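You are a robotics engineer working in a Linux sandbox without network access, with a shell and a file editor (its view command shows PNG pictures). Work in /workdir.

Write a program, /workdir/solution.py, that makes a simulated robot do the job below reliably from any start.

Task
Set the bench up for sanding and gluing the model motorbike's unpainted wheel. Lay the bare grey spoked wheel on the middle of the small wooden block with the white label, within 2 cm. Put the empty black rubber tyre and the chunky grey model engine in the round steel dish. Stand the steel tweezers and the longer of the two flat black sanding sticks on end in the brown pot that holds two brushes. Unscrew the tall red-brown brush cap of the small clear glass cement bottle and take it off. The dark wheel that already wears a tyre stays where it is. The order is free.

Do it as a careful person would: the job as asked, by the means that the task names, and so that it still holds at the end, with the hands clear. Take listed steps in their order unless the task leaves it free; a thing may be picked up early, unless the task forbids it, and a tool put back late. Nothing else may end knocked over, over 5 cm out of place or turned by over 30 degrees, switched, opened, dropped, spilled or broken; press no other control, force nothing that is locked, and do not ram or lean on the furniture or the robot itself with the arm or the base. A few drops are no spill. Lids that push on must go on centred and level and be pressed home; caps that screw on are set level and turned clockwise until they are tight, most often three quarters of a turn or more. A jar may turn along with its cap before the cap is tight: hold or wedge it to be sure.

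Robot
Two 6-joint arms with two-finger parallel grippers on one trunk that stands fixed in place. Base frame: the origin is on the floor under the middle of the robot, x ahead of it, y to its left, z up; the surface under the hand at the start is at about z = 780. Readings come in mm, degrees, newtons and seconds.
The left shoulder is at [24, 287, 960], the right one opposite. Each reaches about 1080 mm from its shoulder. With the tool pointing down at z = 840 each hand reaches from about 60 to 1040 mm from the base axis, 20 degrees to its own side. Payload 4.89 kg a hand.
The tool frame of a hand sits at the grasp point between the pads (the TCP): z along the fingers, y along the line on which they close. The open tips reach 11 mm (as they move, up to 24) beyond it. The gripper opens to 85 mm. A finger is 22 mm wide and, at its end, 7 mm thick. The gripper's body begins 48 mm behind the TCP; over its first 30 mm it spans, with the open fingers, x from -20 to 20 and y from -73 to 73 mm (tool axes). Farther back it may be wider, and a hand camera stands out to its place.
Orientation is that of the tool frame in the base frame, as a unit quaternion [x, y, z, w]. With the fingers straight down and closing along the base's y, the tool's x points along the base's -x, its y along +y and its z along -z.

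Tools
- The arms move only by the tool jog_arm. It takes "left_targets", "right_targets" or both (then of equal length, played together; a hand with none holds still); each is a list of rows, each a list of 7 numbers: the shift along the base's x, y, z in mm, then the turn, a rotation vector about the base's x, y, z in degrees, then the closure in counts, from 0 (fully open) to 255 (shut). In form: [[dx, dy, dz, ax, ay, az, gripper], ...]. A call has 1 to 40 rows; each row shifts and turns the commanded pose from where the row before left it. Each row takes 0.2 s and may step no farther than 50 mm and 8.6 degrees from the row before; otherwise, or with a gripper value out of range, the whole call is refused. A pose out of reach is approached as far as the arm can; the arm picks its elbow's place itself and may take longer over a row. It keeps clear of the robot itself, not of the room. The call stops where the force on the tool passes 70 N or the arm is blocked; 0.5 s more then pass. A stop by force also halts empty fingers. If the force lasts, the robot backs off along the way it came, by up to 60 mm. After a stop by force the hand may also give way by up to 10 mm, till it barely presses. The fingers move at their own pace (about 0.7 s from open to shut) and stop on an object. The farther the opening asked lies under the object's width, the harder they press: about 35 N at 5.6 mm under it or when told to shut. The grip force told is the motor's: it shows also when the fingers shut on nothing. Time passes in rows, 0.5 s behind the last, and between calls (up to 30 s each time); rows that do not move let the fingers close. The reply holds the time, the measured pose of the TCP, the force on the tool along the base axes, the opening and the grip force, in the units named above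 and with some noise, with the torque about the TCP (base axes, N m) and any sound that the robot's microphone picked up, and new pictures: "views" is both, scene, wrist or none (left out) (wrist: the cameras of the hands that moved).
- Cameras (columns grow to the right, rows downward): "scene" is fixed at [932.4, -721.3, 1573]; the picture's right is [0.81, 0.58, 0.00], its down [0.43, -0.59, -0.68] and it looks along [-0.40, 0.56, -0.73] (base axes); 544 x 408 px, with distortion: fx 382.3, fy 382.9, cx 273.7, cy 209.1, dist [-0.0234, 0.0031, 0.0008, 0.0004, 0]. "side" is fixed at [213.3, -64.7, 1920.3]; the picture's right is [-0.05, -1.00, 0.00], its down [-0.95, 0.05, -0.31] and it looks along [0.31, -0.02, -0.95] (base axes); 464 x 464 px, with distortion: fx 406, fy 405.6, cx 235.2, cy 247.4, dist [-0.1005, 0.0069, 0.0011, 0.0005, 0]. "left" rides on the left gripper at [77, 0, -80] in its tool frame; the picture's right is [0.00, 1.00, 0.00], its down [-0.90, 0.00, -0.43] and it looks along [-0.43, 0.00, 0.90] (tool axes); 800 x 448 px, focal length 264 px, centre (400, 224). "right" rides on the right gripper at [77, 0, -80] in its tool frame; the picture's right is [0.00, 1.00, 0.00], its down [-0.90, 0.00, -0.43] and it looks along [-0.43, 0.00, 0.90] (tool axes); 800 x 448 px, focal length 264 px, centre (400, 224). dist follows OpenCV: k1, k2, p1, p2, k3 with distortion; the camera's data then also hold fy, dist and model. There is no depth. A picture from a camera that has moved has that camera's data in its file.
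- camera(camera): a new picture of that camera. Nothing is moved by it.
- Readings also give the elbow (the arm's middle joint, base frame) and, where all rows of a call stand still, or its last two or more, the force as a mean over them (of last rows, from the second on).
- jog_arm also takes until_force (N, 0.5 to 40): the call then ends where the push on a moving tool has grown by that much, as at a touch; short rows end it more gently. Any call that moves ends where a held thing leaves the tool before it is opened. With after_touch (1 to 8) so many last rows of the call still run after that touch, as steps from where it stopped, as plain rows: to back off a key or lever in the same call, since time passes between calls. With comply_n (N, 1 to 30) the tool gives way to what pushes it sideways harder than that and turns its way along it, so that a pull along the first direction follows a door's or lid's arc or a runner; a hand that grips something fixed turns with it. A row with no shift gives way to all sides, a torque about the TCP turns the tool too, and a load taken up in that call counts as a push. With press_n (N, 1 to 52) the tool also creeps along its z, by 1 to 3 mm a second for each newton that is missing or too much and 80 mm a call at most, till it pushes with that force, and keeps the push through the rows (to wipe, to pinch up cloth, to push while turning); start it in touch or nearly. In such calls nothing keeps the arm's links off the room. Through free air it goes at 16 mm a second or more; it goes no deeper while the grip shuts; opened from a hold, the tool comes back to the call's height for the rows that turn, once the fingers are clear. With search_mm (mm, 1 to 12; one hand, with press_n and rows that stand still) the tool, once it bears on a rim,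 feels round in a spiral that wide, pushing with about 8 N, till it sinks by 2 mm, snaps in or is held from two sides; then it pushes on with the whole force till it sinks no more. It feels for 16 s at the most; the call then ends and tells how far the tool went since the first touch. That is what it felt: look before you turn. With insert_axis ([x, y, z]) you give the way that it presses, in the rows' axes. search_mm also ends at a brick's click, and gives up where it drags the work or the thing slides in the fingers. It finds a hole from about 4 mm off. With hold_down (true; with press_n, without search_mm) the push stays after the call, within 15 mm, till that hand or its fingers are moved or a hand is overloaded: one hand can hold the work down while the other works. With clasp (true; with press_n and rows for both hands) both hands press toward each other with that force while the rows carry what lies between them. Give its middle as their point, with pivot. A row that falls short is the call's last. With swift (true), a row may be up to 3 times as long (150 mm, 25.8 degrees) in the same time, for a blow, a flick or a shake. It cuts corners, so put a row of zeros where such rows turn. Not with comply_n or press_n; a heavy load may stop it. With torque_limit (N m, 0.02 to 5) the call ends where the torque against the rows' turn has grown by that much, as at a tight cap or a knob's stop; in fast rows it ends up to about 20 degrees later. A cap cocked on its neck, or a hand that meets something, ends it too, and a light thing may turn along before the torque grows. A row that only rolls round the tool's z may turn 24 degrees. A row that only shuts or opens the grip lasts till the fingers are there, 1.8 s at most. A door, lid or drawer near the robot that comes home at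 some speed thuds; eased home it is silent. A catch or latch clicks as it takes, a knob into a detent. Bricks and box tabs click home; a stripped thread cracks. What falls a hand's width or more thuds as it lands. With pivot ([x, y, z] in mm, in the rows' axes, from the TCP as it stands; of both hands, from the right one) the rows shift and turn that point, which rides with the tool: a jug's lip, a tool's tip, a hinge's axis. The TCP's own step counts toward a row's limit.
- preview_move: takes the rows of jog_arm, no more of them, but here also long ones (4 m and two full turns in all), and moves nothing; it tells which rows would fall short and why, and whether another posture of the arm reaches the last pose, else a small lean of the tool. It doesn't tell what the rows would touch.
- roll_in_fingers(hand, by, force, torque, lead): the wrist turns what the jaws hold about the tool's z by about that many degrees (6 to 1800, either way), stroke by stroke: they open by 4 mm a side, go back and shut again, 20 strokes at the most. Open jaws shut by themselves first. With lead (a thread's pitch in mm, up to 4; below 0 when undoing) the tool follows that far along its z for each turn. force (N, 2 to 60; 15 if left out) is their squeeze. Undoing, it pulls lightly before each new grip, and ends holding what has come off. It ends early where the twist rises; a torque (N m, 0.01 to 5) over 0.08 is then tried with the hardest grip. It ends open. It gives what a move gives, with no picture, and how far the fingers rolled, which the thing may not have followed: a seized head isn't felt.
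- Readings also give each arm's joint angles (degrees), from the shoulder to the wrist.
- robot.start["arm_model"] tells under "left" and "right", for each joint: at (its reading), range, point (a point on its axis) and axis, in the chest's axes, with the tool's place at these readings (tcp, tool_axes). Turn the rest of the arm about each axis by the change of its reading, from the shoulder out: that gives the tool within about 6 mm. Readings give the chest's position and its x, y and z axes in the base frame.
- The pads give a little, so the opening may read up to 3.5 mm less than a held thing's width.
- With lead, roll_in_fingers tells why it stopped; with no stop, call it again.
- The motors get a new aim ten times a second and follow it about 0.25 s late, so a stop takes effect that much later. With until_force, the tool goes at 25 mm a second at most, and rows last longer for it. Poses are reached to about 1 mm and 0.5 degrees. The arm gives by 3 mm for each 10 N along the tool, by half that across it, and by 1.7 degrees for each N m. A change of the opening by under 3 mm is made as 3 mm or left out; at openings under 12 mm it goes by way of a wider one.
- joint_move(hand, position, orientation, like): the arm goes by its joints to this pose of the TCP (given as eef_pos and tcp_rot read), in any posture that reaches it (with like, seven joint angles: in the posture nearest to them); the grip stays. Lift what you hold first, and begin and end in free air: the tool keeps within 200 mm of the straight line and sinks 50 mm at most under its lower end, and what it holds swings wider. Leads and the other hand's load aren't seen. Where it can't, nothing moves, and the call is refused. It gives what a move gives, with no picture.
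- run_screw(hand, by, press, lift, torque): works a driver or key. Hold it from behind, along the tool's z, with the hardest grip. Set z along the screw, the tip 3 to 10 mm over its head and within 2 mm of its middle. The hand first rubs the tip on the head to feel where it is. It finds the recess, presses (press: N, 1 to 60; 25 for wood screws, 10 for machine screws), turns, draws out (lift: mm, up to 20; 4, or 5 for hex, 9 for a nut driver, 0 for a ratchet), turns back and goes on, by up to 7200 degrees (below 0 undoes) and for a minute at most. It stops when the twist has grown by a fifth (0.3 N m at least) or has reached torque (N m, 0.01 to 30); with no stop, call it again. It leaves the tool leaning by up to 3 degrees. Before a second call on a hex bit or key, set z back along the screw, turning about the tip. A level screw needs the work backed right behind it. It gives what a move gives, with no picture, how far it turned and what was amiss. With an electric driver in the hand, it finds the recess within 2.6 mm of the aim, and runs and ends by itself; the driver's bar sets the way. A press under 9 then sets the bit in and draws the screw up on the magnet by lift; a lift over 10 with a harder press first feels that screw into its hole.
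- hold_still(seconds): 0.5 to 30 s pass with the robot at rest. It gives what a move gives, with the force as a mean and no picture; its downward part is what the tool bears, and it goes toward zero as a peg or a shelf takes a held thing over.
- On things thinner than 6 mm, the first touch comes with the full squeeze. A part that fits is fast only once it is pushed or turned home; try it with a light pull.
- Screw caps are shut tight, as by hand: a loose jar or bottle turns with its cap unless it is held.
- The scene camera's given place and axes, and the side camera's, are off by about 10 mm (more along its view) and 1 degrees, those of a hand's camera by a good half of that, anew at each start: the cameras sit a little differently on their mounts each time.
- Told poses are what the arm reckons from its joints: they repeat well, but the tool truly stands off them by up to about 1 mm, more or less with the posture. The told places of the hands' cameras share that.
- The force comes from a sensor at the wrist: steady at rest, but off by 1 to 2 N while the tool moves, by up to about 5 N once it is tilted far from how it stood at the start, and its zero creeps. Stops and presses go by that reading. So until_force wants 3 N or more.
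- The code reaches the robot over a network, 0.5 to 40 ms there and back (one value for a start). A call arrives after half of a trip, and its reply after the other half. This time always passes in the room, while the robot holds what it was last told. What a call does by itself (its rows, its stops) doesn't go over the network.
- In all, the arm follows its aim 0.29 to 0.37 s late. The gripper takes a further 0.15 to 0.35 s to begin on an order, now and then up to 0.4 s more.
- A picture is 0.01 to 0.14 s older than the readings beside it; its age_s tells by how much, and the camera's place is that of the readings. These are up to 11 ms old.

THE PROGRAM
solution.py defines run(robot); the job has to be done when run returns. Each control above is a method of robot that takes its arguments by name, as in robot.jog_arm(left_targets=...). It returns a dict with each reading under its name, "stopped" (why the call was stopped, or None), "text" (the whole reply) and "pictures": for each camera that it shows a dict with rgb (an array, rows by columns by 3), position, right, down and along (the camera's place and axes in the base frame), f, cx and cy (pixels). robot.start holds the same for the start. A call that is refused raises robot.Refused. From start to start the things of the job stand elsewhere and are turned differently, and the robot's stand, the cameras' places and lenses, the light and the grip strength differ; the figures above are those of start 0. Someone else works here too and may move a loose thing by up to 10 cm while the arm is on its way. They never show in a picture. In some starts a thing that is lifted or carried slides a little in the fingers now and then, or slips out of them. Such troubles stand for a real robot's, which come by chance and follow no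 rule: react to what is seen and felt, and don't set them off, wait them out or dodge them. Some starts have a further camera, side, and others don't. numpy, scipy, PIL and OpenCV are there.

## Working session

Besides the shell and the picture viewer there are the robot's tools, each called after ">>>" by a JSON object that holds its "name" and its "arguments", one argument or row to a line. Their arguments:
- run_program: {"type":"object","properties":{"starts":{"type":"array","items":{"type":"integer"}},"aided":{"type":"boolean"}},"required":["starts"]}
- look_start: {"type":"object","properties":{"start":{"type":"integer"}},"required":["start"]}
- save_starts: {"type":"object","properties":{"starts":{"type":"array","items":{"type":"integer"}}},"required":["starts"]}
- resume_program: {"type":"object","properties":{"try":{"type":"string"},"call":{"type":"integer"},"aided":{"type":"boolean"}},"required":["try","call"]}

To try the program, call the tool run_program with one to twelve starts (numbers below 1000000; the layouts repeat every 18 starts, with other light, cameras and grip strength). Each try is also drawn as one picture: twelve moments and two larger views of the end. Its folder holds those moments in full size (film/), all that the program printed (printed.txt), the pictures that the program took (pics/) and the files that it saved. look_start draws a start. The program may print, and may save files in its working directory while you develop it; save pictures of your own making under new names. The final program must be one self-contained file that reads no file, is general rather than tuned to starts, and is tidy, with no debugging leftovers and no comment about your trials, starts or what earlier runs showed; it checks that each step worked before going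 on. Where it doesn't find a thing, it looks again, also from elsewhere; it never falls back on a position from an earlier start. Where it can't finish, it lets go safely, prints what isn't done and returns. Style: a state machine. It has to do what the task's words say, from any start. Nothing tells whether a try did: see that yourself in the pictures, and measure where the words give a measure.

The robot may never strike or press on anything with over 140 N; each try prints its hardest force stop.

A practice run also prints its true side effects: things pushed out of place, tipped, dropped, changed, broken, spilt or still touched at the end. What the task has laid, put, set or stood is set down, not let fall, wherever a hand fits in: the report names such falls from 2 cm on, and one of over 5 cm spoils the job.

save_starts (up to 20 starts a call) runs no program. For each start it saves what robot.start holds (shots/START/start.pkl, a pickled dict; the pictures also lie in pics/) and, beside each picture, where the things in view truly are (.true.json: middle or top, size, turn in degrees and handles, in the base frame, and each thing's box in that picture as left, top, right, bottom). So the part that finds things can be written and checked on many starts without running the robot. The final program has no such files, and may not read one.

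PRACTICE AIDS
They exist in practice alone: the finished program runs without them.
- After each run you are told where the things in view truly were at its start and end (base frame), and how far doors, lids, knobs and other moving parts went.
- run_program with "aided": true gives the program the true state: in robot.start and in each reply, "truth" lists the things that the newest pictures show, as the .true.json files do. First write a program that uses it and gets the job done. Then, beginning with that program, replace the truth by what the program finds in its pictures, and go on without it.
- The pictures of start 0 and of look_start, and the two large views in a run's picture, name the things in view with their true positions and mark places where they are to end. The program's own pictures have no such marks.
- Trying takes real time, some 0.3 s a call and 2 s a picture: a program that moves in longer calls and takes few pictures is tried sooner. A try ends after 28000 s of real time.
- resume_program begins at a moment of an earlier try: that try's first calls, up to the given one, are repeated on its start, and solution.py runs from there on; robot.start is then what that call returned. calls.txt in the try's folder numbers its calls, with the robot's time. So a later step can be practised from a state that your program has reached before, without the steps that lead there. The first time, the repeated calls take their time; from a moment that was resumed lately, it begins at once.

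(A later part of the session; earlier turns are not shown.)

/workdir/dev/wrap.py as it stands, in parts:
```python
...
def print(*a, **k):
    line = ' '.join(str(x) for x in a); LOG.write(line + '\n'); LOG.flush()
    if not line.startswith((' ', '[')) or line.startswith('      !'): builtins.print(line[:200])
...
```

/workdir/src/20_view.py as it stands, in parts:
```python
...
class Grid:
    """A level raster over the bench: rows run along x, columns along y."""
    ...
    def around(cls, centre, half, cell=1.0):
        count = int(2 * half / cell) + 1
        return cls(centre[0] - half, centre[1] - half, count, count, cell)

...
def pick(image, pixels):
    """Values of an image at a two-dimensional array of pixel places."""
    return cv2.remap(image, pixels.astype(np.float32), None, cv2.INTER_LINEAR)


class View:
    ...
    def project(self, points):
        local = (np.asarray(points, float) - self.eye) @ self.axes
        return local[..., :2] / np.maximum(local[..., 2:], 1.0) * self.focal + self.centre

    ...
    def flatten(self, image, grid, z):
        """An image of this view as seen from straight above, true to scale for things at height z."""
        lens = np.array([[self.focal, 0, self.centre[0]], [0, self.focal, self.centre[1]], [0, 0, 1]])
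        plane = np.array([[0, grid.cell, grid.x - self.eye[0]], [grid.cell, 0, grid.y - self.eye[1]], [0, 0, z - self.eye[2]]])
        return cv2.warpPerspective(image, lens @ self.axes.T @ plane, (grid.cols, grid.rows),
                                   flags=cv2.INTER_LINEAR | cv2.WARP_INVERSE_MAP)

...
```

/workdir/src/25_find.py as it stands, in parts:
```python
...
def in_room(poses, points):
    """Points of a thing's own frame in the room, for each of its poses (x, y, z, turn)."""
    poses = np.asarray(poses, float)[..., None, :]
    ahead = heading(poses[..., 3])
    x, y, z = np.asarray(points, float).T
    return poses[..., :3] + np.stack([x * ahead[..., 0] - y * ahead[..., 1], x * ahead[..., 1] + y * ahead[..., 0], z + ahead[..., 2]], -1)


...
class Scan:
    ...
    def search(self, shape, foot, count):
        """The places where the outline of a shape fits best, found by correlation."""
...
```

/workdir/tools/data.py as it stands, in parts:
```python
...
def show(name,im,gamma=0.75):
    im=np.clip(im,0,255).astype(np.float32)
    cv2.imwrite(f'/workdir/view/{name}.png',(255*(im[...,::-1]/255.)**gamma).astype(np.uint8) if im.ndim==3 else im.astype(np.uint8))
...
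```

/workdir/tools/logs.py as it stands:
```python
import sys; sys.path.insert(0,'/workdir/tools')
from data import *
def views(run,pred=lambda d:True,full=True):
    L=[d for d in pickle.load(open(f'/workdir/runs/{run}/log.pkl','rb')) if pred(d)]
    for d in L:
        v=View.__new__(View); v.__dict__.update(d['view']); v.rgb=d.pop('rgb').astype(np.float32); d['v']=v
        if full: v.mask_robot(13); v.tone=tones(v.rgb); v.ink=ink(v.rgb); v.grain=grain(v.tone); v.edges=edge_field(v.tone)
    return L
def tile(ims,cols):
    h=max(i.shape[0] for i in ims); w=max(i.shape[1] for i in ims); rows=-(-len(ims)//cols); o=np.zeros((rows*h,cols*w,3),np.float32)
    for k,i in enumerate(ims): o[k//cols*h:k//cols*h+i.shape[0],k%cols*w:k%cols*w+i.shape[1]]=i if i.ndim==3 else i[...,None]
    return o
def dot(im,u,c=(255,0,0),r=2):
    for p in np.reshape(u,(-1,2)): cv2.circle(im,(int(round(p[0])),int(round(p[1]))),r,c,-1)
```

```bash
cd /workdir && sed -n '/start:tweezers/,/start:cap/p' runs/027_start119/log.txt | cut -c1-170 | grep -v "lamp\|located brush" | head -150
```

```text
[67 t90 r166] start:tweezers
      look brush pot at [ 398.6 -375.8]: [ 984. -282.]0.17 [204. 472.]0.17 [ 206. -468.]0.16 [ 400. -373.]0.53c
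      look tweezers at [662.9  63.8]: [382. 234.]0.51 [ 890. -265.]0.45 [639. 290.]0.43 [663.  61.]0.71c [799.  61.]0.42
      located tweezers [662.9  61.  782. ] 75 s 0.71 err [-0.  -4.4] turn 0
      grasp left [ 651.6   19.   809.3 -105.   -30. ]
[91 t131 r220] approach:tweezers
[99 t145 r237] take:tweezers
      feel 11.8 at [ 652.6   19.1  810.4 -104.9  -29.7]
      squeeze 3.3 34.8
      ! call 105: stopped in row 4 (left hand): the held thing left the tool; the commanded pose is now the measured one
new: the left hand was stopped: stopped in row 4 (left hand): the held thing left the tool; the commanded pose is now the measured one
[105 t154 r259] recover:tweezers
[107 t157 r263] start:tweezers
      look tweezers at [663.2  61.5]: [793.  62.]0.50 [663. 192.]0.50 [533.  62.]0.50 [663. -68.]0.50 [664.  62.]0.74c [664.  63.]0.72c [784. 160.]0.41
      located tweezers [664.2  62.1 782. ] 72 s 0.74 err [ 0.3 -3.3] turn 0
      grasp left [ 649.8   17.8  808.5 -108.   -40. ]
[119 t165 r281] approach:tweezers
[125 t173 r293] take:tweezers
      feel 12.0 at [ 649.5   17.3  809.7 -108.   -40.1]
      squeeze 3.3 35.6
      ~131 steel tweezers [662.  66. 788.] -> [662.  66. 803.] yaw 72.0->72.0
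[131 t182 r320] carry:tweezers
      seat [ 439.9 -336.8  885.4 -137.8   54.4] off [16.3 14.8  9. ] m 7.7
      DROP at row 22
      ~133 steel tweezers [662.  66. 803.] -> [ 395. -372.  833.] yaw 72.0->34.0
      ~133 white paint brush [ 401. -395.  848.] -> [ 411. -386.  846.] yaw 39.0->59.0
      ~133 green paint brush [ 418. -381.  848.] -> [ 420. -378.  848.] yaw 39.0->42.0
      ! call 133: the held thing left the tool (injected)
carry: the left hand was stopped: the held thing left the tool (injected)
[133 t188 r333] recover:tweezers
[135 t191 r336] start:tweezers
      look tweezers at [ 366.1 -403. ]: [ 496. -403.]0.50 [ 366. -273.]0.50 [ 236. -403.]0.50 [ 366. -533.]0.50
      look tweezers at [ 496.1 -403. ]: [ 366. -273.]0.50 [ 236. -403.]0.50 [ 366. -533.]0.50 [ 545. -523.]0.43 [ 563. -522.]0.41
      look tweezers at [ 366.1 -273. ]: [ 236. -403.]0.50 [ 366. -533.]0.50 [ 545. -523.]0.43 [ 563. -522.]0.41
      look tweezers at [ 236.1 -403. ]: [ 366. -533.]0.50 [ 545. -523.]0.43 [ 563. -522.]0.41
      look tweezers at [ 366.1 -533. ]: [ 545. -523.]0.43 [ 563. -522.]0.41
      look tweezers at [ 544.9 -522.9]: [ 546. -524.]0.53c [ 672. -449.]0.42 [ 676. -477.]0.41
      located tweezers [ 546.3 -523.9  778. ] -1 s 0.53 err [ 150.2 -150.2] turn -35
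      grasp right [ 502.8 -522.9  805.3 -181.3  -30. ]
[209 t253 r461] approach:tweezers
[215 t265 r475] take:tweezers
      feel 11.9 at [ 502.3 -521.7  806.4 -181.3  -29.9]
      squeeze 6.9 30.1
new: the fingers did not shut on the tweezers
[219 t271 r482] recover:tweezers
[221 t274 r485] start:tweezers
      look tweezers at [ 546.3 -523.9]: [ 676. -524.]0.50 [ 546. -394.]0.50 [ 416. -524.]0.50 [ 546. -654.]0.50 [ 672. -449.]0.42 [ 674. -452.]0.59 [ 670. -453.]0.51 [ 54
      look tweezers at [ 674.4 -452.2]: [ 546. -394.]0.50 [ 416. -524.]0.50 [ 546. -654.]0.50 [ 586. -522.]0.44 [ 672. -417.]0.43c [ 681. -475.]0.43c
      look tweezers at [ 546.3 -393.9]: [ 416. -524.]0.50 [ 546. -654.]0.50 [ 586. -522.]0.44 [ 677. -471.]0.48 [ 672. -429.]0.43 [ 685. -508.]0.41
      look tweezers at [ 416.3 -523.9]: [ 546. -654.]0.50 [ 677. -471.]0.48 [ 586. -522.]0.44 [ 672. -429.]0.43 [ 685. -508.]0.41
      look tweezers at [ 546.3 -653.9]: [ 677. -471.]0.48 [ 586. -522.]0.44 [ 672. -429.]0.43 [ 685. -508.]0.41 [ 542. -524.]0.47
      look tweezers at [ 677.1 -470.9]: [ 542. -524.]0.47 [ 586. -522.]0.44 [ 586. -525.]0.49 [ 583. -524.]0.48 [ 583. -521.]0.43 [ 561. -523.]0.42 [ 681. -477.]0.40c
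      look tweezers at [ 585.6 -525.4]: [ 548. -522.]0.49c [ 563. -523.]0.46c [ 688. -515.]0.43 [ 667. -419.]0.43 [ 686. -513.]0.42 [ 671. -409.]0.42
      look tweezers at [ 688.2 -515.2]: [ 667. -419.]0.43 [ 671. -409.]0.42 [ 587. -524.]0.44 [ 689. -503.]0.43c [ 592. -524.]0.41 [ 568. -523.]0.40
      look tweezers at [ 586.7 -524.4]: [ 667. -419.]0.43 [ 671. -409.]0.42 [ 547. -523.]0.49c [ 691. -515.]0.49 [ 562. -523.]0.49c [ 686. -514.]0.42
      look tweezers at [ 691.4 -514.6]: [ 667. -419.]0.43 [ 671. -409.]0.42
start: the tweezers is not to be seen
[341 t366 r696] recover:tweezers
[341 t366 r696] survey:tweezers
      tweezers: [ 992. -311.]0.50 [649. 334.]0.50 [387. 234.]0.49 [ 983. -308.]0.48 [640. 290.]0.43 [381. 234.]0.43 [304. 285.]0.37 [ 435. -370.]0.22 [ 440. -410.]0.21 er
[399 t446 r881] start:tweezers
      look tweezers at [ 992.4 -310.7]: [649. 334.]0.50 [387. 234.]0.49 [640. 290.]0.43 [381. 234.]0.43 [304. 285.]0.37 [ 435. -370.]0.22 [ 440. -410.]0.21 [ 996. -310.]0
      look tweezers at [649.4 334. ]: [387. 234.]0.49 [ 996. -310.]0.52c [ 898. -267.]0.44 [1078. -263.]0.44 [1082. -264.]0.43 [381. 234.]0.43 [304. 285.]0.37 [ 435. -370
      look tweezers at [387.1 233.5]: [ 996. -310.]0.52c [ 898. -267.]0.44 [1078. -263.]0.44 [1082. -264.]0.43 [304. 285.]0.37 [ 435. -370.]0.22 [ 440. -410.]0.21 [442. 1
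      located tweezers [ 996.4 -309.7  780.5] 39 s 0.52 err [600.3  64. ] turn 5
start: no hand can take the tweezers to the brush pot
[437 t502 r988] recover:tweezers
[437 t502 r988] start:tweezers
      look tweezers at [ 996.4 -309.7]: [1126. -310.]0.50 [ 996. -180.]0.50 [ 866. -310.]0.50 [ 996. -440.]0.50 [442. 104.]0.41 [304. 285.]0.37 [ 435. -370.]0.22 [ 440. -
      ~456 small computer cord [1143. -470.  803.] -> [1142. -487.  805.] yaw None->None
      look tweezers at [1126.4 -309.7]: [ 996. -180.]0.50 [ 866. -310.]0.50 [ 996. -440.]0.50 [ 897. -265.]0.47 [ 997. -310.]0.51c [442. 104.]0.41 [304. 285.]0.37 [ 435. 
      look tweezers at [1010.7 -302.5]: [ 996. -180.]0.50 [ 866. -310.]0.50 [ 996. -440.]0.50 [ 897. -265.]0.47 [ 997. -310.]0.51c [442. 104.]0.41 [304. 285.]0.37 [ 435. 
      look tweezers at [ 996.4 -179.7]: [ 866. -310.]0.50 [ 996. -440.]0.50 [ 897. -265.]0.47 [ 999. -309.]0.51c [ 997. -310.]0.51c [1082. -265.]0.44 [1087. -261.]0.42 [4
      ~498 mouse cord [ 777. -508.  792.] -> [ 778. -513.  792.] yaw None->None
      look tweezers at [ 866.4 -309.7]: [ 996. -440.]0.50 [1082. -263.]0.46 [ 999. -309.]0.51c [ 997. -310.]0.51c [1108. -249.]0.44 [1082. -265.]0.44 [1105. -251.]0.42 [1
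      ~501 computer switch [1025. -575.  795.] -> [1024. -601.  795.] yaw None->None
      ~504 small computer [1066. -654.  925.] -> [1067. -657.  925.] yaw -88.0->-89.0
      look tweezers at [ 996.4 -439.7]: [ 985. -310.]0.47 [ 995. -307.]0.47 [1082. -263.]0.46 [ 999. -309.]0.51c [ 997. -310.]0.51c [ 987. -305.]0.45 [1108. -249.]0.44 [1
      look tweezers at [ 999.9 -308.2]: [1082. -263.]0.46 [ 999. -309.]0.51c [ 997. -310.]0.51c [1108. -249.]0.44 [1082. -265.]0.44 [1105. -251.]0.42 [1087. -261.]0.42 [4
      look tweezers at [1081.8 -263.6]: [ 999. -309.]0.51c [ 999. -309.]0.51c [ 997. -310.]0.51c [442. 104.]0.41 [304. 285.]0.37 [ 435. -370.]0.22 [ 440. -410.]0.21 [1010
      look tweezers at [1010.4 -299.3]: [ 999. -309.]0.51c [ 999. -309.]0.51c [ 997. -310.]0.51c [442. 104.]0.41 [304. 285.]0.37 [ 435. -370.]0.22 [ 440. -410.]0.21 [ 997
      located tweezers [ 996.5 -310.   780.5] 39 s 0.52 err [600.4  63.7] turn 5
      grasp right [ 962.7 -337.4  807.8 -141.   -30. ]
[547 t604 r1241] approach:tweezers
[553 t611 r1252] take:tweezers
      feel 10.1 at [ 959.7 -335.3  806.5 -141.1  -29.9]
      squeeze 5.7 5.7
      ~560 turntable plate [ 880. -400.  815.] -> [ 879. -403.  820.] yaw None->None
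      ~560 display turntable [ 860. -400.  795.] -> [ 860. -401.  799.] yaw -90.0->-90.0
      ~560 display turntable cord [1072. -274.  798.] -> [1071. -274.  806.] yaw None->None
[560 t630 r1306] carry:tweezers
      seat [ 388.4 -376.4  887.2 -112.8   52.4] off [-16.3 -14.8   9. ] m 4.7
      ~562 turntable plate [ 879. -403.  820.] -> [ 855. -398.  815.] yaw None->None
      ~562 turntable switch [ 782. -402.  807.] -> [ 760. -416.  805.] yaw None->None
      ~562 display turntable [ 860. -401.  799.] -> [ 836. -401.  795.] yaw -90.0->-79.0
      ! call 562: stopped in row 11 (right hand): the held thing left the tool; the commanded pose is now the measured one
carry: the right hand was stopped: stopped in row 11 (right hand): the held thing left the tool; the commanded pose is now the measured one
[562 t633 r1316] recover:tweezers
[564 t635 r1320] start:tweezers
      look tweezers at [ 819.1 -333.6]: [ 949. -334.]0.50 [ 819. -204.]0.50 [ 689. -334.]0.50 [ 819. -464.]0.50 [ 721. -177.]0.43 [ 720. -174.]0.41
      ~578 display turntable cord [1071. -274.  806.] -> [1046. -270.  801.] yaw None->None
      look tweezers at [ 949.1 -333.6]: [ 819. -204.]0.50 [ 689. -334.]0.50 [ 819. -464.]0.50 [ 721. -177.]0.43 [ 720. -174.]0.41 [ 965. -295.]0.49c [ 962. -298.]0.43c
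      look tweezers at [ 819.1 -203.6]: [ 689. -334.]0.50 [ 819. -464.]0.50 [ 721. -177.]0.43 [ 720. -174.]0.41 [ 724. -172.]0.48 [ 956. -296.]0.46 [ 891. -266.]0.42 [ 72
      look tweezers at [ 689.1 -333.6]: [ 819. -464.]0.50 [ 724. -172.]0.48 [ 956. -296.]0.46 [ 721. -177.]0.43 [ 891. -266.]0.42 [ 720. -174.]0.41 [ 720. -175.]0.41 [ 70
      look tweezers at [ 819.1 -463.6]: [ 724. -172.]0.48 [ 956. -296.]0.46 [ 673. -409.]0.46 [ 721. -177.]0.43 [ 891. -266.]0.42 [ 717. -176.]0.42 [ 720. -174.]0.41 [ 72
      look tweezers at [ 723.6 -171.6]: [ 956. -296.]0.46 [ 673. -409.]0.46 [ 891. -266.]0.42 [ 723. -172.]0.45c [ 688. -294.]0.41
      look tweezers at [ 956.1 -296.1]: [ 673. -409.]0.46 [ 688. -294.]0.41 [ 968. -292.]0.45c [1053. -262.]0.43 [ 958. -301.]0.42c [ 895. -271.]0.40
      look tweezers at [ 672.6 -408.9]: [1053. -262.]0.43 [ 688. -294.]0.41 [ 895. -271.]0.40 [ 672. -413.]0.44c [ 681. -476.]0.41
      look tweezers at [1052.6 -261.5]: [ 688. -294.]0.41 [ 681. -476.]0.41 [ 895. -271.]0.40 [ 997. -277.]0.51c [ 995. -279.]0.48c [ 979. -286.]0.43 [1050. -262.]0.42c [
      located tweezers [ 997.  -276.8  780.1] 29 s 0.51 err [600.9  96.9] turn -5
      grasp right [ 959.1 -298.2  807.4 -150.6  -30. ]
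[672 t727 r1507] approach:tweezers
[678 t733 r1518] take:tweezers
      feel 9.9 at [ 959.9 -297.8  806.6 -150.4  -29.9]
      squeeze 4.5 34.8
      ~684 display turntable cord [1046. -270.  800.] -> [1046. -269.  808.] yaw None->None
[684 t742 r1540] carry:tweezers
      seat [ 388.4 -376.4  887.2 -112.8   52.4] off [-16.3 -14.8   9. ] m 4.6
      ~686 turntable plate [ 856. -398.  815.] -> [ 842. -392.  815.] yaw None->None
      ~686 display turntable [ 836. -401.  795.] -> [ 823. -397.  795.] yaw -79.0->-77.0
      ~686 turntable switch [ 760. -416.  805.] -> [ 748. -415.  805.] yaw None->None
      ! call 686: stopped in row 11 (right hand): the held thing left the tool; the commanded pose is now the measured one
carry: the right hand was stopped: stopped in row 11 (right hand): the held thing left the tool; the commanded pose is now the measured one
[686 t745 r1552] recover:tweezers
[688 t748 r1557] start:tweezers
      look tweezers at [ 825.9 -308.6]: [ 956. -309.]0.50 [ 826. -179.]0.50 [ 696. -309.]0.50 [ 826. -439.]0.50 [ 720. -175.]0.42
      ~702 display turntable cord [1046. -269.  808.] -> [1034. -268.  803.] yaw None->None
      look tweezers at [ 955.9 -308.6]: [ 826. -179.]0.50 [ 696. -309.]0.50 [ 826. -439.]0.50 [ 720. -175.]0.42 [ 942. -289.]0.43c [ 854. -178.]0.41
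      look tweezers at [ 825.9 -178.6]: [ 696. -309.]0.50 [ 826. -439.]0.50 [ 720. -175.]0.42 [ 725. -170.]0.51 [ 943. -293.]0.45 [ 720. -175.]0.43 [ 713. -133.]0.41 [ 71
      look tweezers at [ 725.1 -170.1]: [ 696. -309.]0.50 [ 826. -439.]0.50 [ 943. -293.]0.45 [ 723. -172.]0.46c [ 688. -293.]0.41
      look tweezers at [ 695.9 -308.6]: [ 826. -439.]0.50 [ 943. -293.]0.45 [ 722. -174.]0.50 [ 673. -407.]0.42 [ 722. -172.]0.42 [ 674. -414.]0.41
      look tweezers at [ 721.7 -173.9]: [ 826. -439.]0.50 [ 943. -293.]0.45 [ 673. -407.]0.42 [ 674. -414.]0.41 [ 725. -171.]0.47c
      look tweezers at [ 825.9 -438.6]: [ 943. -293.]0.45 [ 673. -407.]0.42 [ 674. -414.]0.41
      look tweezers at [ 943.  -292.6]: [ 673. -407.]0.42 [ 674. -414.]0.41 [ 941. -290.]0.44c [ 946. -293.]0.41c
      look tweezers at [ 672.7 -407.3]: [ 672. -412.]0.43c
start: the tweezers is not to be seen
[796 t830 r1764] recover:tweezers
[796 t830 r1764] survey:tweezers
      tweezers: [ 935. -292.]0.48 [387. 234.]0.47 [1032. -256.]0.47 [ 723. -172.]0.46 [ 690. -283.]0.44 [386. 235.]0.41 [316. 263.]0.33 err [538.4  81.7] turn 5
[854 t908 r1918] start:tweezers
      look tweezers at [ 934.5 -292. ]: [387. 234.]0.47 [1032. -256.]0.47 [ 723. -172.]0.46 [ 690. -283.]0.44 [386. 235.]0.41 [316. 263.]0.33 [ 943. -287.]0.50c [ 941. -2
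      look tweezers at [386.9 233.7]: [1032. -256.]0.47 [ 723. -172.]0.46 [ 690. -283.]0.44 [442. 116.]0.41
      look tweezers at [1032.4 -255.6]: [ 723. -172.]0.46 [ 690. -283.]0.44 [442. 116.]0.41 [1104. -245.]0.43 [ 936. -292.]0.41
      look tweezers at [ 722.8 -171.7]: [ 690. -283.]0.44 [1104. -245.]0.43 [ 936. -292.]0.41 [442. 116.]0.41 [ 724. -171.]0.46c
      look tweezers at [ 689.5 -282.8]: [1104. -245.]0.43 [ 936. -292.]0.41 [442. 116.]0.41 [ 723. -172.]0.53 [ 721. -175.]0.52 [ 690. -286.]0.41c
      look tweezers at [ 723.3 -172.1]: [1104. -245.]0.43 [ 936. -292.]0.41 [442. 116.]0.41 [ 724. -171.]0.46c
      look tweezers at [1104.5 -245.2]: [ 936. -292.]0.41 [442. 116.]0.41 [1107. -244.]0.43c
      look tweezers at [ 935.6 -291.9]: [442. 116.]0.41 [ 941. -290.]0.44c
      look tweezers at [441.9 115.8]: [390. 238.]0.49 [387. 235.]0.42
      look tweezers at [390.5 238. ]: [442. 113.]0.41 [443. 105.]0.41
```

```bash
cd /workdir && sed -n '/start:tweezers/,$p' runs/027_start120/log.txt | cut -c1-170 | grep -v "lamp\|turn_cap" | head -150
```

```text
[67 t87 r155] start:tweezers
      look brush pot at [489.4 -20.5]: [ 966. -209.]0.13 [ 968. -222.]0.12 [ 227. -157.]0.12 [490. -18.]0.56c
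      located brush pot [490.5 -17.8 779.6] 124 s 0.56 err [1.5 2.2] turn -3
      look tweezers at [684.  101.8]: [739. 339.]0.58 [744. 383.]0.49 [ 991. -216.]0.43 [684. 103.]0.73c
      located tweezers [683.6 103.1 783.5] -174 s 0.73 err [-0.2  2.1] turn 0
      grasp left [726.9 107.7 810.8   6.  -30. ]
[91 t129 r210] approach:tweezers
[99 t143 r225] take:tweezers
      feel 11.2 at [728.2 106.4 811.2   5.9 -30. ]
      squeeze 3.6 43.7
      ~105 steel tweezers [684. 101. 788.] -> [684. 101. 802.] yaw -175.0->-175.0
[105 t152 r253] carry:tweezers
      located brush pot [490.5 -17.8 779.6] 124 s 0.56 err [1.5 2.2] turn -3
      seat [ 535.5   13.1  882.5 -145.6   64.4] off [18.2 12.4  9. ] m 4.5
      DROP at row 21
      ~107 steel tweezers [684. 101. 802.] -> [504. -13. 872.] yaw -175.0->49.0
      ! call 107: the held thing left the tool (injected)
      ! call 107: ['heard: thud']
carry: the left hand was stopped: the held thing left the tool (injected)
[107 t158 r262] recover:tweezers
[109 t160 r265] start:tweezers
[109 t160 r265] check_place:tweezers
      look brush pot at [490.5 -17.8]: [620. -18.]0.29 [490. 112.]0.29 [360. -18.]0.29 [ 490. -148.]0.29 [ 966. -209.]0.13 [ 968. -222.]0.12 [ 227. -157.]0.12 [490. -22.]
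      located brush pot [489.6 -21.6 781.1] 130 s 0.45 err [ 0.6 -1.6] turn 3
      in_place tweezers True [134. -75.  10.]0.35
[121 t168 r284] start:sanding stick
      located brush pot [489.6 -21.6 781.1] 130 s 0.45 err [ 0.6 -1.6] turn 3
      look sanding stick at [ 851.7 -148.8]: [669.  96.]0.27 [1065.   85.]0.25 [ 851. -149.]0.58c
      located sanding stick [ 851.4 -149.   783.5] -154 s 0.58 err [-0.6  1. ] turn -0
      grasp left [ 801.8 -172.9  809.8 -154.3  -40. ]
[135 t188 r317] approach:sanding stick
[143 t203 r339] take:sanding stick
      feel 10.6 at [ 803.5 -172.1  808.9 -154.   -39.8]
      squeeze 21.6 20.4
      ~149 broad sanding stick [ 853. -150.  785.] -> [ 853. -150.  800.] yaw -156.0->-156.0
[149 t212 r354] carry:sanding stick
      located brush pot [489.6 -21.6 781.1] 130 s 0.45 err [ 0.6 -1.6] turn 3
      seat [ 480.7  -29.1  914.6 -139.6   43.5] off [-16.8 -14.3   9. ] m 8.8
      DROP at row 20
      ~151 broad sanding stick [ 853. -150.  800.] -> [384. -57. 782.] yaw -156.0->174.0
      ! call 151: the held thing left the tool (injected)
      ! call 151: ['heard: thud']
carry: the left hand was stopped: the held thing left the tool (injected)
[151 t217 r365] recover:sanding stick
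[153 t220 r368] start:sanding stick
[153 t220 r368] check_place:sanding stick
      look brush pot at [489.6 -21.6]: [620. -22.]0.29 [490. 108.]0.29 [360. -22.]0.29 [ 490. -152.]0.29 [360.  76.]0.20 [ 966. -209.]0.13 [ 968. -222.]0.12 [ 227. -157.]
      located brush pot [489.5 -21.6 781.7] 130 s 0.45 err [ 0.5 -1.6] turn 3
      in_place sanding stick False [-105.  -35.   -0.]0.74
check_place: the sanding stick is not in its place
[165 t228 r390] recover:sanding stick
[165 t228 r390] start:sanding stick
      located brush pot [489.5 -21.6 781.7] 130 s 0.45 err [ 0.5 -1.6] turn 3
      look sanding stick at [384.5 -56.7]: [514. -57.]0.37 [384.  73.]0.37 [254. -57.]0.37 [ 384. -187.]0.37 [589. -49.]0.36 [459.  81.]0.36 [ 459. -179.]0.36 [384. -57.]
      located sanding stick [384.5 -57.1 780.5] 174 s 0.83 err [ 0.5 -0.1] turn -0
      grasp right [333.3 -51.4 807.7 173.7 -30. ]
[177 t240 r416] approach:sanding stick
[185 t259 r439] take:sanding stick
      feel 9.7 at [331.5 -49.5 805.5 173.9 -30.1]
      squeeze 21.6 21.1
      ~191 broad sanding stick [384. -57. 782.] -> [384. -57. 797.] yaw 173.0->173.0
[191 t268 r452] carry:sanding stick
      located brush pot [489.5 -21.6 781.7] 130 s 0.45 err [ 0.5 -1.6] turn 3
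      seat [444.9 -59.5 906.7  40.4  65.5] off [-16.8 -14.3   9. ] m 6.8
      ~193 broad sanding stick [384. -57. 797.] -> [516.   2. 947.] yaw 173.0->40.0
      ~196 broad sanding stick [516.   2. 947.] -> [470. -37. 944.] yaw 40.0->-139.0
[196 t276 r466] line_up:sanding stick
      droop 10.5
      seat [445.4 -59.1 911.2  40.4  55. ] off [-16.8 -14.3   9. ] m 8.2
      ~199 broad sanding stick [470. -37. 944.] -> [464. -43. 944.] yaw -139.0->36.0
      droop 3.5
      seat [445.  -59.4 908.2  40.4  62. ] off [-16.8 -14.3   9. ] m 7.2
      ~202 broad sanding stick [464. -43. 944.] -> [468. -39. 944.] yaw 36.0->-137.0
      droop 15.0
      seat [445.9 -58.7 913.   40.4  50.5] off [-16.8 -14.3   9. ] m 9.0
      ~205 broad sanding stick [468. -39. 944.] -> [461. -45. 944.] yaw -137.0->39.0
[205 t281 r480] set_down:sanding stick
      ~206 broad sanding stick [461. -45. 944.] -> [456. -50. 851.] yaw 39.0->40.0
      feel None at [445.9 -58.7 904.   40.4  50.5]
set_down: the sanding stick did not come to rest in its place
[206 t287 r490] recover:sanding stick
      ~207 broad sanding stick [456. -50. 851.] -> [456. -49. 946.] yaw 40.0->40.0
[207 t290 r495] carry:sanding stick
      ~209 broad sanding stick [456. -49. 946.] -> [418. -87. 974.] yaw 40.0->43.0
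      ~212 broad sanding stick [418. -87. 973.] -> [406.  -2. 974.] yaw 43.0->43.0
      ~215 broad sanding stick [406.  -2. 974.] -> [491. -20. 974.] yaw 43.0->43.0
      ~218 broad sanding stick [491. -20. 974.] -> [ 502. -105.  974.] yaw 43.0->43.0
      look brush pot at [489.5 -21.6]: [619. -22.]0.29 [489. 108.]0.29 [359. -22.]0.29 [ 489. -152.]0.29 [360.  76.]0.20 [ 966. -209.]0.13 [ 968. -222.]0.12 [ 227. -157.]
      located brush pot [489.7 -17.8 779.6] 131 s 0.55 err [0.7 2.2] turn 4
      seat [449.3 -52.5 910.9  40.7  50.5] off [-13.6 -11.7   9. ] m 4.1
      ~221 broad sanding stick [ 502. -105.  974.] -> [512.   2. 975.] yaw 43.0->41.0
      ~224 broad sanding stick [512.   2. 975.] -> [ 362. -151.  782.] yaw 41.0->0.0
      ! call 224: stopped in row 9 (right hand): the held thing left the tool; the commanded pose is now the measured one
carry: the right hand was stopped: stopped in row 9 (right hand): the held thing left the tool; the commanded pose is now the measured one
[224 t303 r528] recover:sanding stick
[226 t305 r531] start:sanding stick
[226 t305 r531] check_place:sanding stick
      look brush pot at [489.7 -17.8]: [620. -18.]0.29 [490. 112.]0.29 [360. -18.]0.29 [ 490. -148.]0.29 [360.  76.]0.20 [ 966. -209.]0.13 [ 968. -222.]0.12 [ 227. -157.]
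      located brush pot [489.8 -18.4 779.6] 130 s 0.54 err [0.8 1.6] turn 3
      in_place sanding stick True [-127. -130.    2.]0.31
[238 t312 r553] start:cap
      look cement bottle at [879. -37.]: [ 850. -328.]0.25 [ 593. -531.]0.18 [879. -37.]0.71c
      located cement bottle [879.1 -36.9 782.6] 0 s 0.71 err [0.1 1.1] turn 0
      MOVE cement bottle [-94.1  23.3   0. ]
[250 t327 r577] hold_bottle:cap
hold_bottle: the cement bottle is no longer where it was
[256 t341 r599] recover:cap
[260 t346 r609] start:cap
      look cement bottle at [785.  -13.6]: [915. -14.]0.45 [785. 116.]0.45 [655. -14.]0.45 [ 785. -144.]0.45 [ 850. -328.]0.25 [ 593. -531.]0.18 [881. -39.]0.41
      look cement bottle at [915.  -13.6]: [785. 116.]0.45 [655. -14.]0.45 [ 785. -144.]0.45 [ 850. -328.]0.25 [ 593. -531.]0.18 [880. -38.]0.65c
      located cement bottle [879.9 -38.  783.5] 0 s 0.65 err [0.9 0. ] turn 0
[284 t366 r662] hold_bottle:cap
      feel None at [879.9 -24.7 807.7  90.  -60. ]
      holder left 90 turner 80
[292 t385 r698] reach_cap:cap
      feel None at [872.6 -46.7 850.7  50.   35. ]
[322 t448 r927] lift_cap:cap
      pull 1.9
      ~324 brown brush cap [879. -38. 820.] -> [879. -38. 825.] yaw -43.0->-43.0
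      pull 2.5
      ~326 brown brush cap [879. -38. 825.] -> [879. -39. 875.] yaw -43.0->-43.0
      feel None at [883.8 -48.7 905.2 110.   35. ]
[326 t454 r961] release_bottle:cap
[330 t464 r987] lay_cap:cap
lay_cap: there is no clear way for the right hand
[330 t464 r993] recover:cap
      ~331 brown brush cap [879. -39. 874.] -> [879. -39. 880.] yaw -43.0->-43.0
[331 t470 r1009] release_bottle:cap
[331 t470 r1009] lay_cap:cap
      ~333 brown brush cap [879. -39. 880.] -> [800. -11. 817.] yaw -43.0->30.0
      ~334 brown brush cap [800. -11. 817.] -> [800. -11. 797.] yaw 30.0->30.0
      feel 9.9 at [783.6  16.6 807.7 120.1 -55.1]
      ~335 brown brush cap [800. -11. 797.] -> [798.  -8. 800.] yaw 30.0->53.0
[336 t483 r1048] check_cap:cap
[348 t491 r1071] review:
      look brush pot at [489.8 -18.4]: [620. -18.]0.29 [490. 112.]0.29 [360. -18.]0.29 [ 490. -148.]0.29 [360.  76.]0.20 [ 966. -209.]0.13 [ 968. -222.]0.12 [ 227. -157.]
      located brush pot [490.3 -17.9 779.9] 124 s 0.52 err [1.3 2.1] turn -3
      in_place tweezers True [145. -20.  -2.]0.31
      in_place sanding stick True [-127. -131.   -2.]0.31
[360 t501 r1104] finish:
Not done: the wheel is not at the wooden block; the engine is not at the steel dish; the tyre is not at the steel dish
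end calls 362 t 513 real 1125 rss 701
```

```bash
cd /workdir && cat > dev/v_tmp.py <<'E'
import sys; sys.path.insert(0,'/workdir/tools')
from logs import *
ims=[]
for run,lo,hi in (('027_start118',78,92),('027_start118',110,121),('027_start120',110,122),('027_start119',78,92)):
    for d in views(run,lambda d:lo<=d['call']<=hi,False)[-4:]:
        v=d['v']; t=d['truth']['steel tweezers']; c=np.array(t['centre']); g=Grid.around(c,70,0.35)
        ims.append(v.flatten(v.rgb,g,c[2]+1))
    print(run,t)
show('a',tile(ims,4))
E
python3 dev/v_tmp.py
```

```text
027_start118 {'name': 'steel tweezers', 'centre': [556.0, -60.0, 785.0], 'size': [105.0, 7.0, 9.0], 'yaw': 112.0, 'tilt': 1, 'foot_top_z': [780.0, 790.0]}
027_start118 {'name': 'steel tweezers', 'centre': [555.0, -94.0, 787.0], 'size': [105.0, 7.0, 9.0], 'yaw': 105.0, 'tilt': 90, 'foot_top_z': [781.0, 794.0]}
027_start120 {'name': 'steel tweezers', 'centre': [504.0, -13.0, 872.0], 'size': [105.0, 7.0, 9.0], 'yaw': 49.0, 'tilt': 90, 'foot_top_z': [866.0, 878.0]}
027_start119 {'name': 'steel tweezers', 'centre': [661.0, 66.0, 788.0], 'size': [105.0, 7.0, 9.0], 'yaw': 75.0, 'tilt': 1, 'foot_top_z': [782.0, 793.0]}
```

View /workdir/view/a.png

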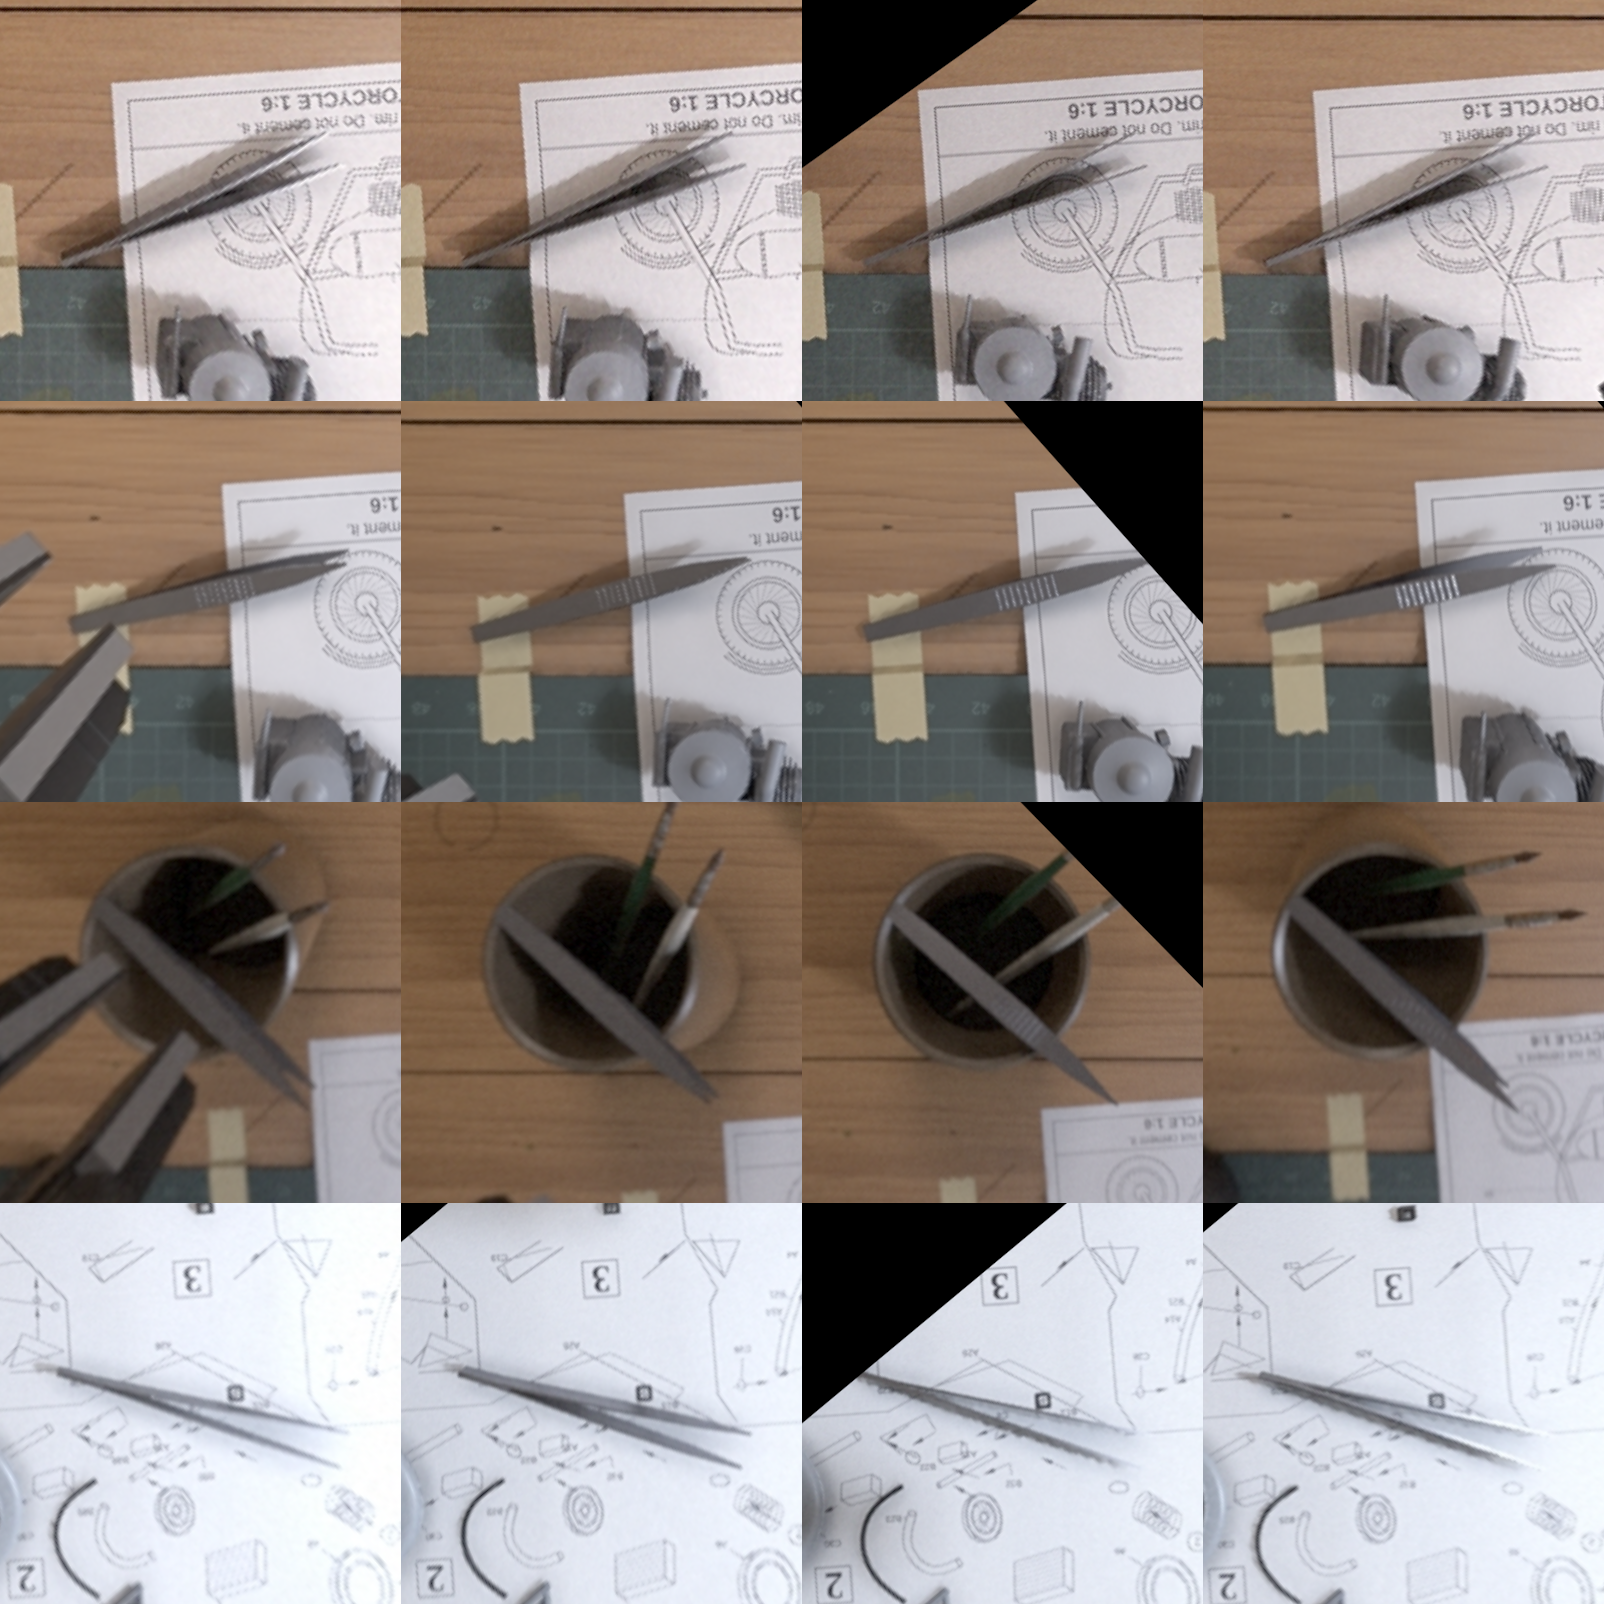

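```bash
cd /workdir && cat > dev/v_tmp.py <<'E'
import sys; sys.path.insert(0,'/workdir/tools')
from logs import *
ims=[]
for run,lo,hi in (('027_start118',110,121),('027_start120',110,122)):
    for d in views(run,lambda d:lo<=d['call']<=hi,False)[-4:]:
        v=d['v']; t=d['truth']['steel tweezers']; c=np.array([*t['centre'][:2],t['foot_top_z'][0],t['yaw']],float)
        y,x=np.mgrid[-14:14:.125,-62:62:.125]; P=np.stack([x,y,np.interp(x,[-52,52],[2,12])],-1).reshape(-1,3)
        im=pick(v.rgb,v.project(in_room(c,P)).reshape(*x.shape,2)); im*=150/im.mean()
        for k in range(-60,61,10): dot(im,[[(k+62)*8,(14+s)*8] for s in (-10,-5,0,5,10)],r=1)
        ims.append(im)
show('a',tile(ims,2),1)
E
python3 dev/v_tmp.py
python3 - <<'E'
import re,glob
for r in sorted(glob.glob('/workdir/runs/02[4-7]*')):
    B=open(r+'/replies.txt').read().split('== ')[1:]; out=[]; 
    for i,b in enumerate(B):
        h=b.split('\n')[0].split(' ',2)
        if h[2].startswith('take') and not B[i-1].split('\n')[0].split(' ',2)[2].startswith('take'): first=B[i-1]
        if h[2].startswith('take') and B[i+1].split('\n')[0].split(' ',2)[2].startswith('carry'):
            hand=max(('left','right'),key=lambda s:-eval(re.search(s+r'_eef_pos: (.*)',b)[1])[2])
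            f=lambda t,k:(lambda m:eval(m[1])[2] if m else 99)(re.search(hand+'_'+k+r': (.*)',t))
            out.append(f"{h[2][5:8]} {f(b,'wrist_force')-f(first,'wrist_force'):.1f}/{f(b,'mean force')-f(first,'mean force'):.1f}")
    print(r[-12:],out)
E
```

```text
024_start110 ['whe -0.7/-99.5', 'eng -0.6/-99.0', 'tyr -0.2/-99.3', 'twe 0.0/-101.0', 'san 0.0/-97.7']
024_start111 ['whe 0.3/-98.9', 'eng -0.1/-98.6', 'tyr -0.1/-98.7', 'twe -0.1/-98.2', 'san -0.7/-99.5']
024_start112 ['whe -0.5/-99.3', 'eng -0.8/-99.1', 'tyr -0.3/-98.7', 'twe -0.4/-97.2', 'san 0.0/-100.1']
025_start113 ['whe -0.9/-98.9', 'eng -1.0/-99.6', 'tyr -0.7/-98.7', 'twe 0.3/-98.6', 'san -0.2/-98.5', 'san 0.1/-98.9']
025_start114 ['whe -0.5/-99.2', 'eng -0.4/-99.0', 'tyr -0.8/-99.3', 'twe -0.5/-97.0', 'san 0.2/-98.3']
025_start115 ['whe -0.5/-99.1', 'eng 0.4/0.0', 'tyr -0.9/-99.2', 'twe -0.3/-100.8', 'twe -0.3/-101.0', 'san -0.8/-100.1']
026_start116 ['whe -0.5/-99.1', 'whe 0.1/-98.6', 'eng -0.5/-98.4', 'eng -0.8/-98.9', 'eng -0.5/-99.0', 'tyr -0.3/-98.7', 'tyr -0.4/-99.3']
026_start117 ['whe -0.6/-99.7', 'whe -0.5/-99.7', 'eng -0.6/-99.7', 'tyr 0.0/-99.6']
026_start118 ['whe -0.2/-99.2', 'whe -0.4/-99.1', 'eng -0.5/-99.5', 'tyr -1.2/-99.4', 'tyr -0.7/-0.4']
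027_start118 ['twe 0.1/-99.2', 'twe -2.3/-101.7', 'san -0.4/-99.4', 'san 0.4/-99.1']
027_start119 ['twe -0.3/-99.1', 'twe -3.0/-101.9', 'twe -1.5/-101.0', 'san -0.6/-99.5', 'san -0.5/-99.8']
027_start120 ['twe 0.0/-99.3', 'san -1.2/-99.7', 'san 0.1/-100.8']
```

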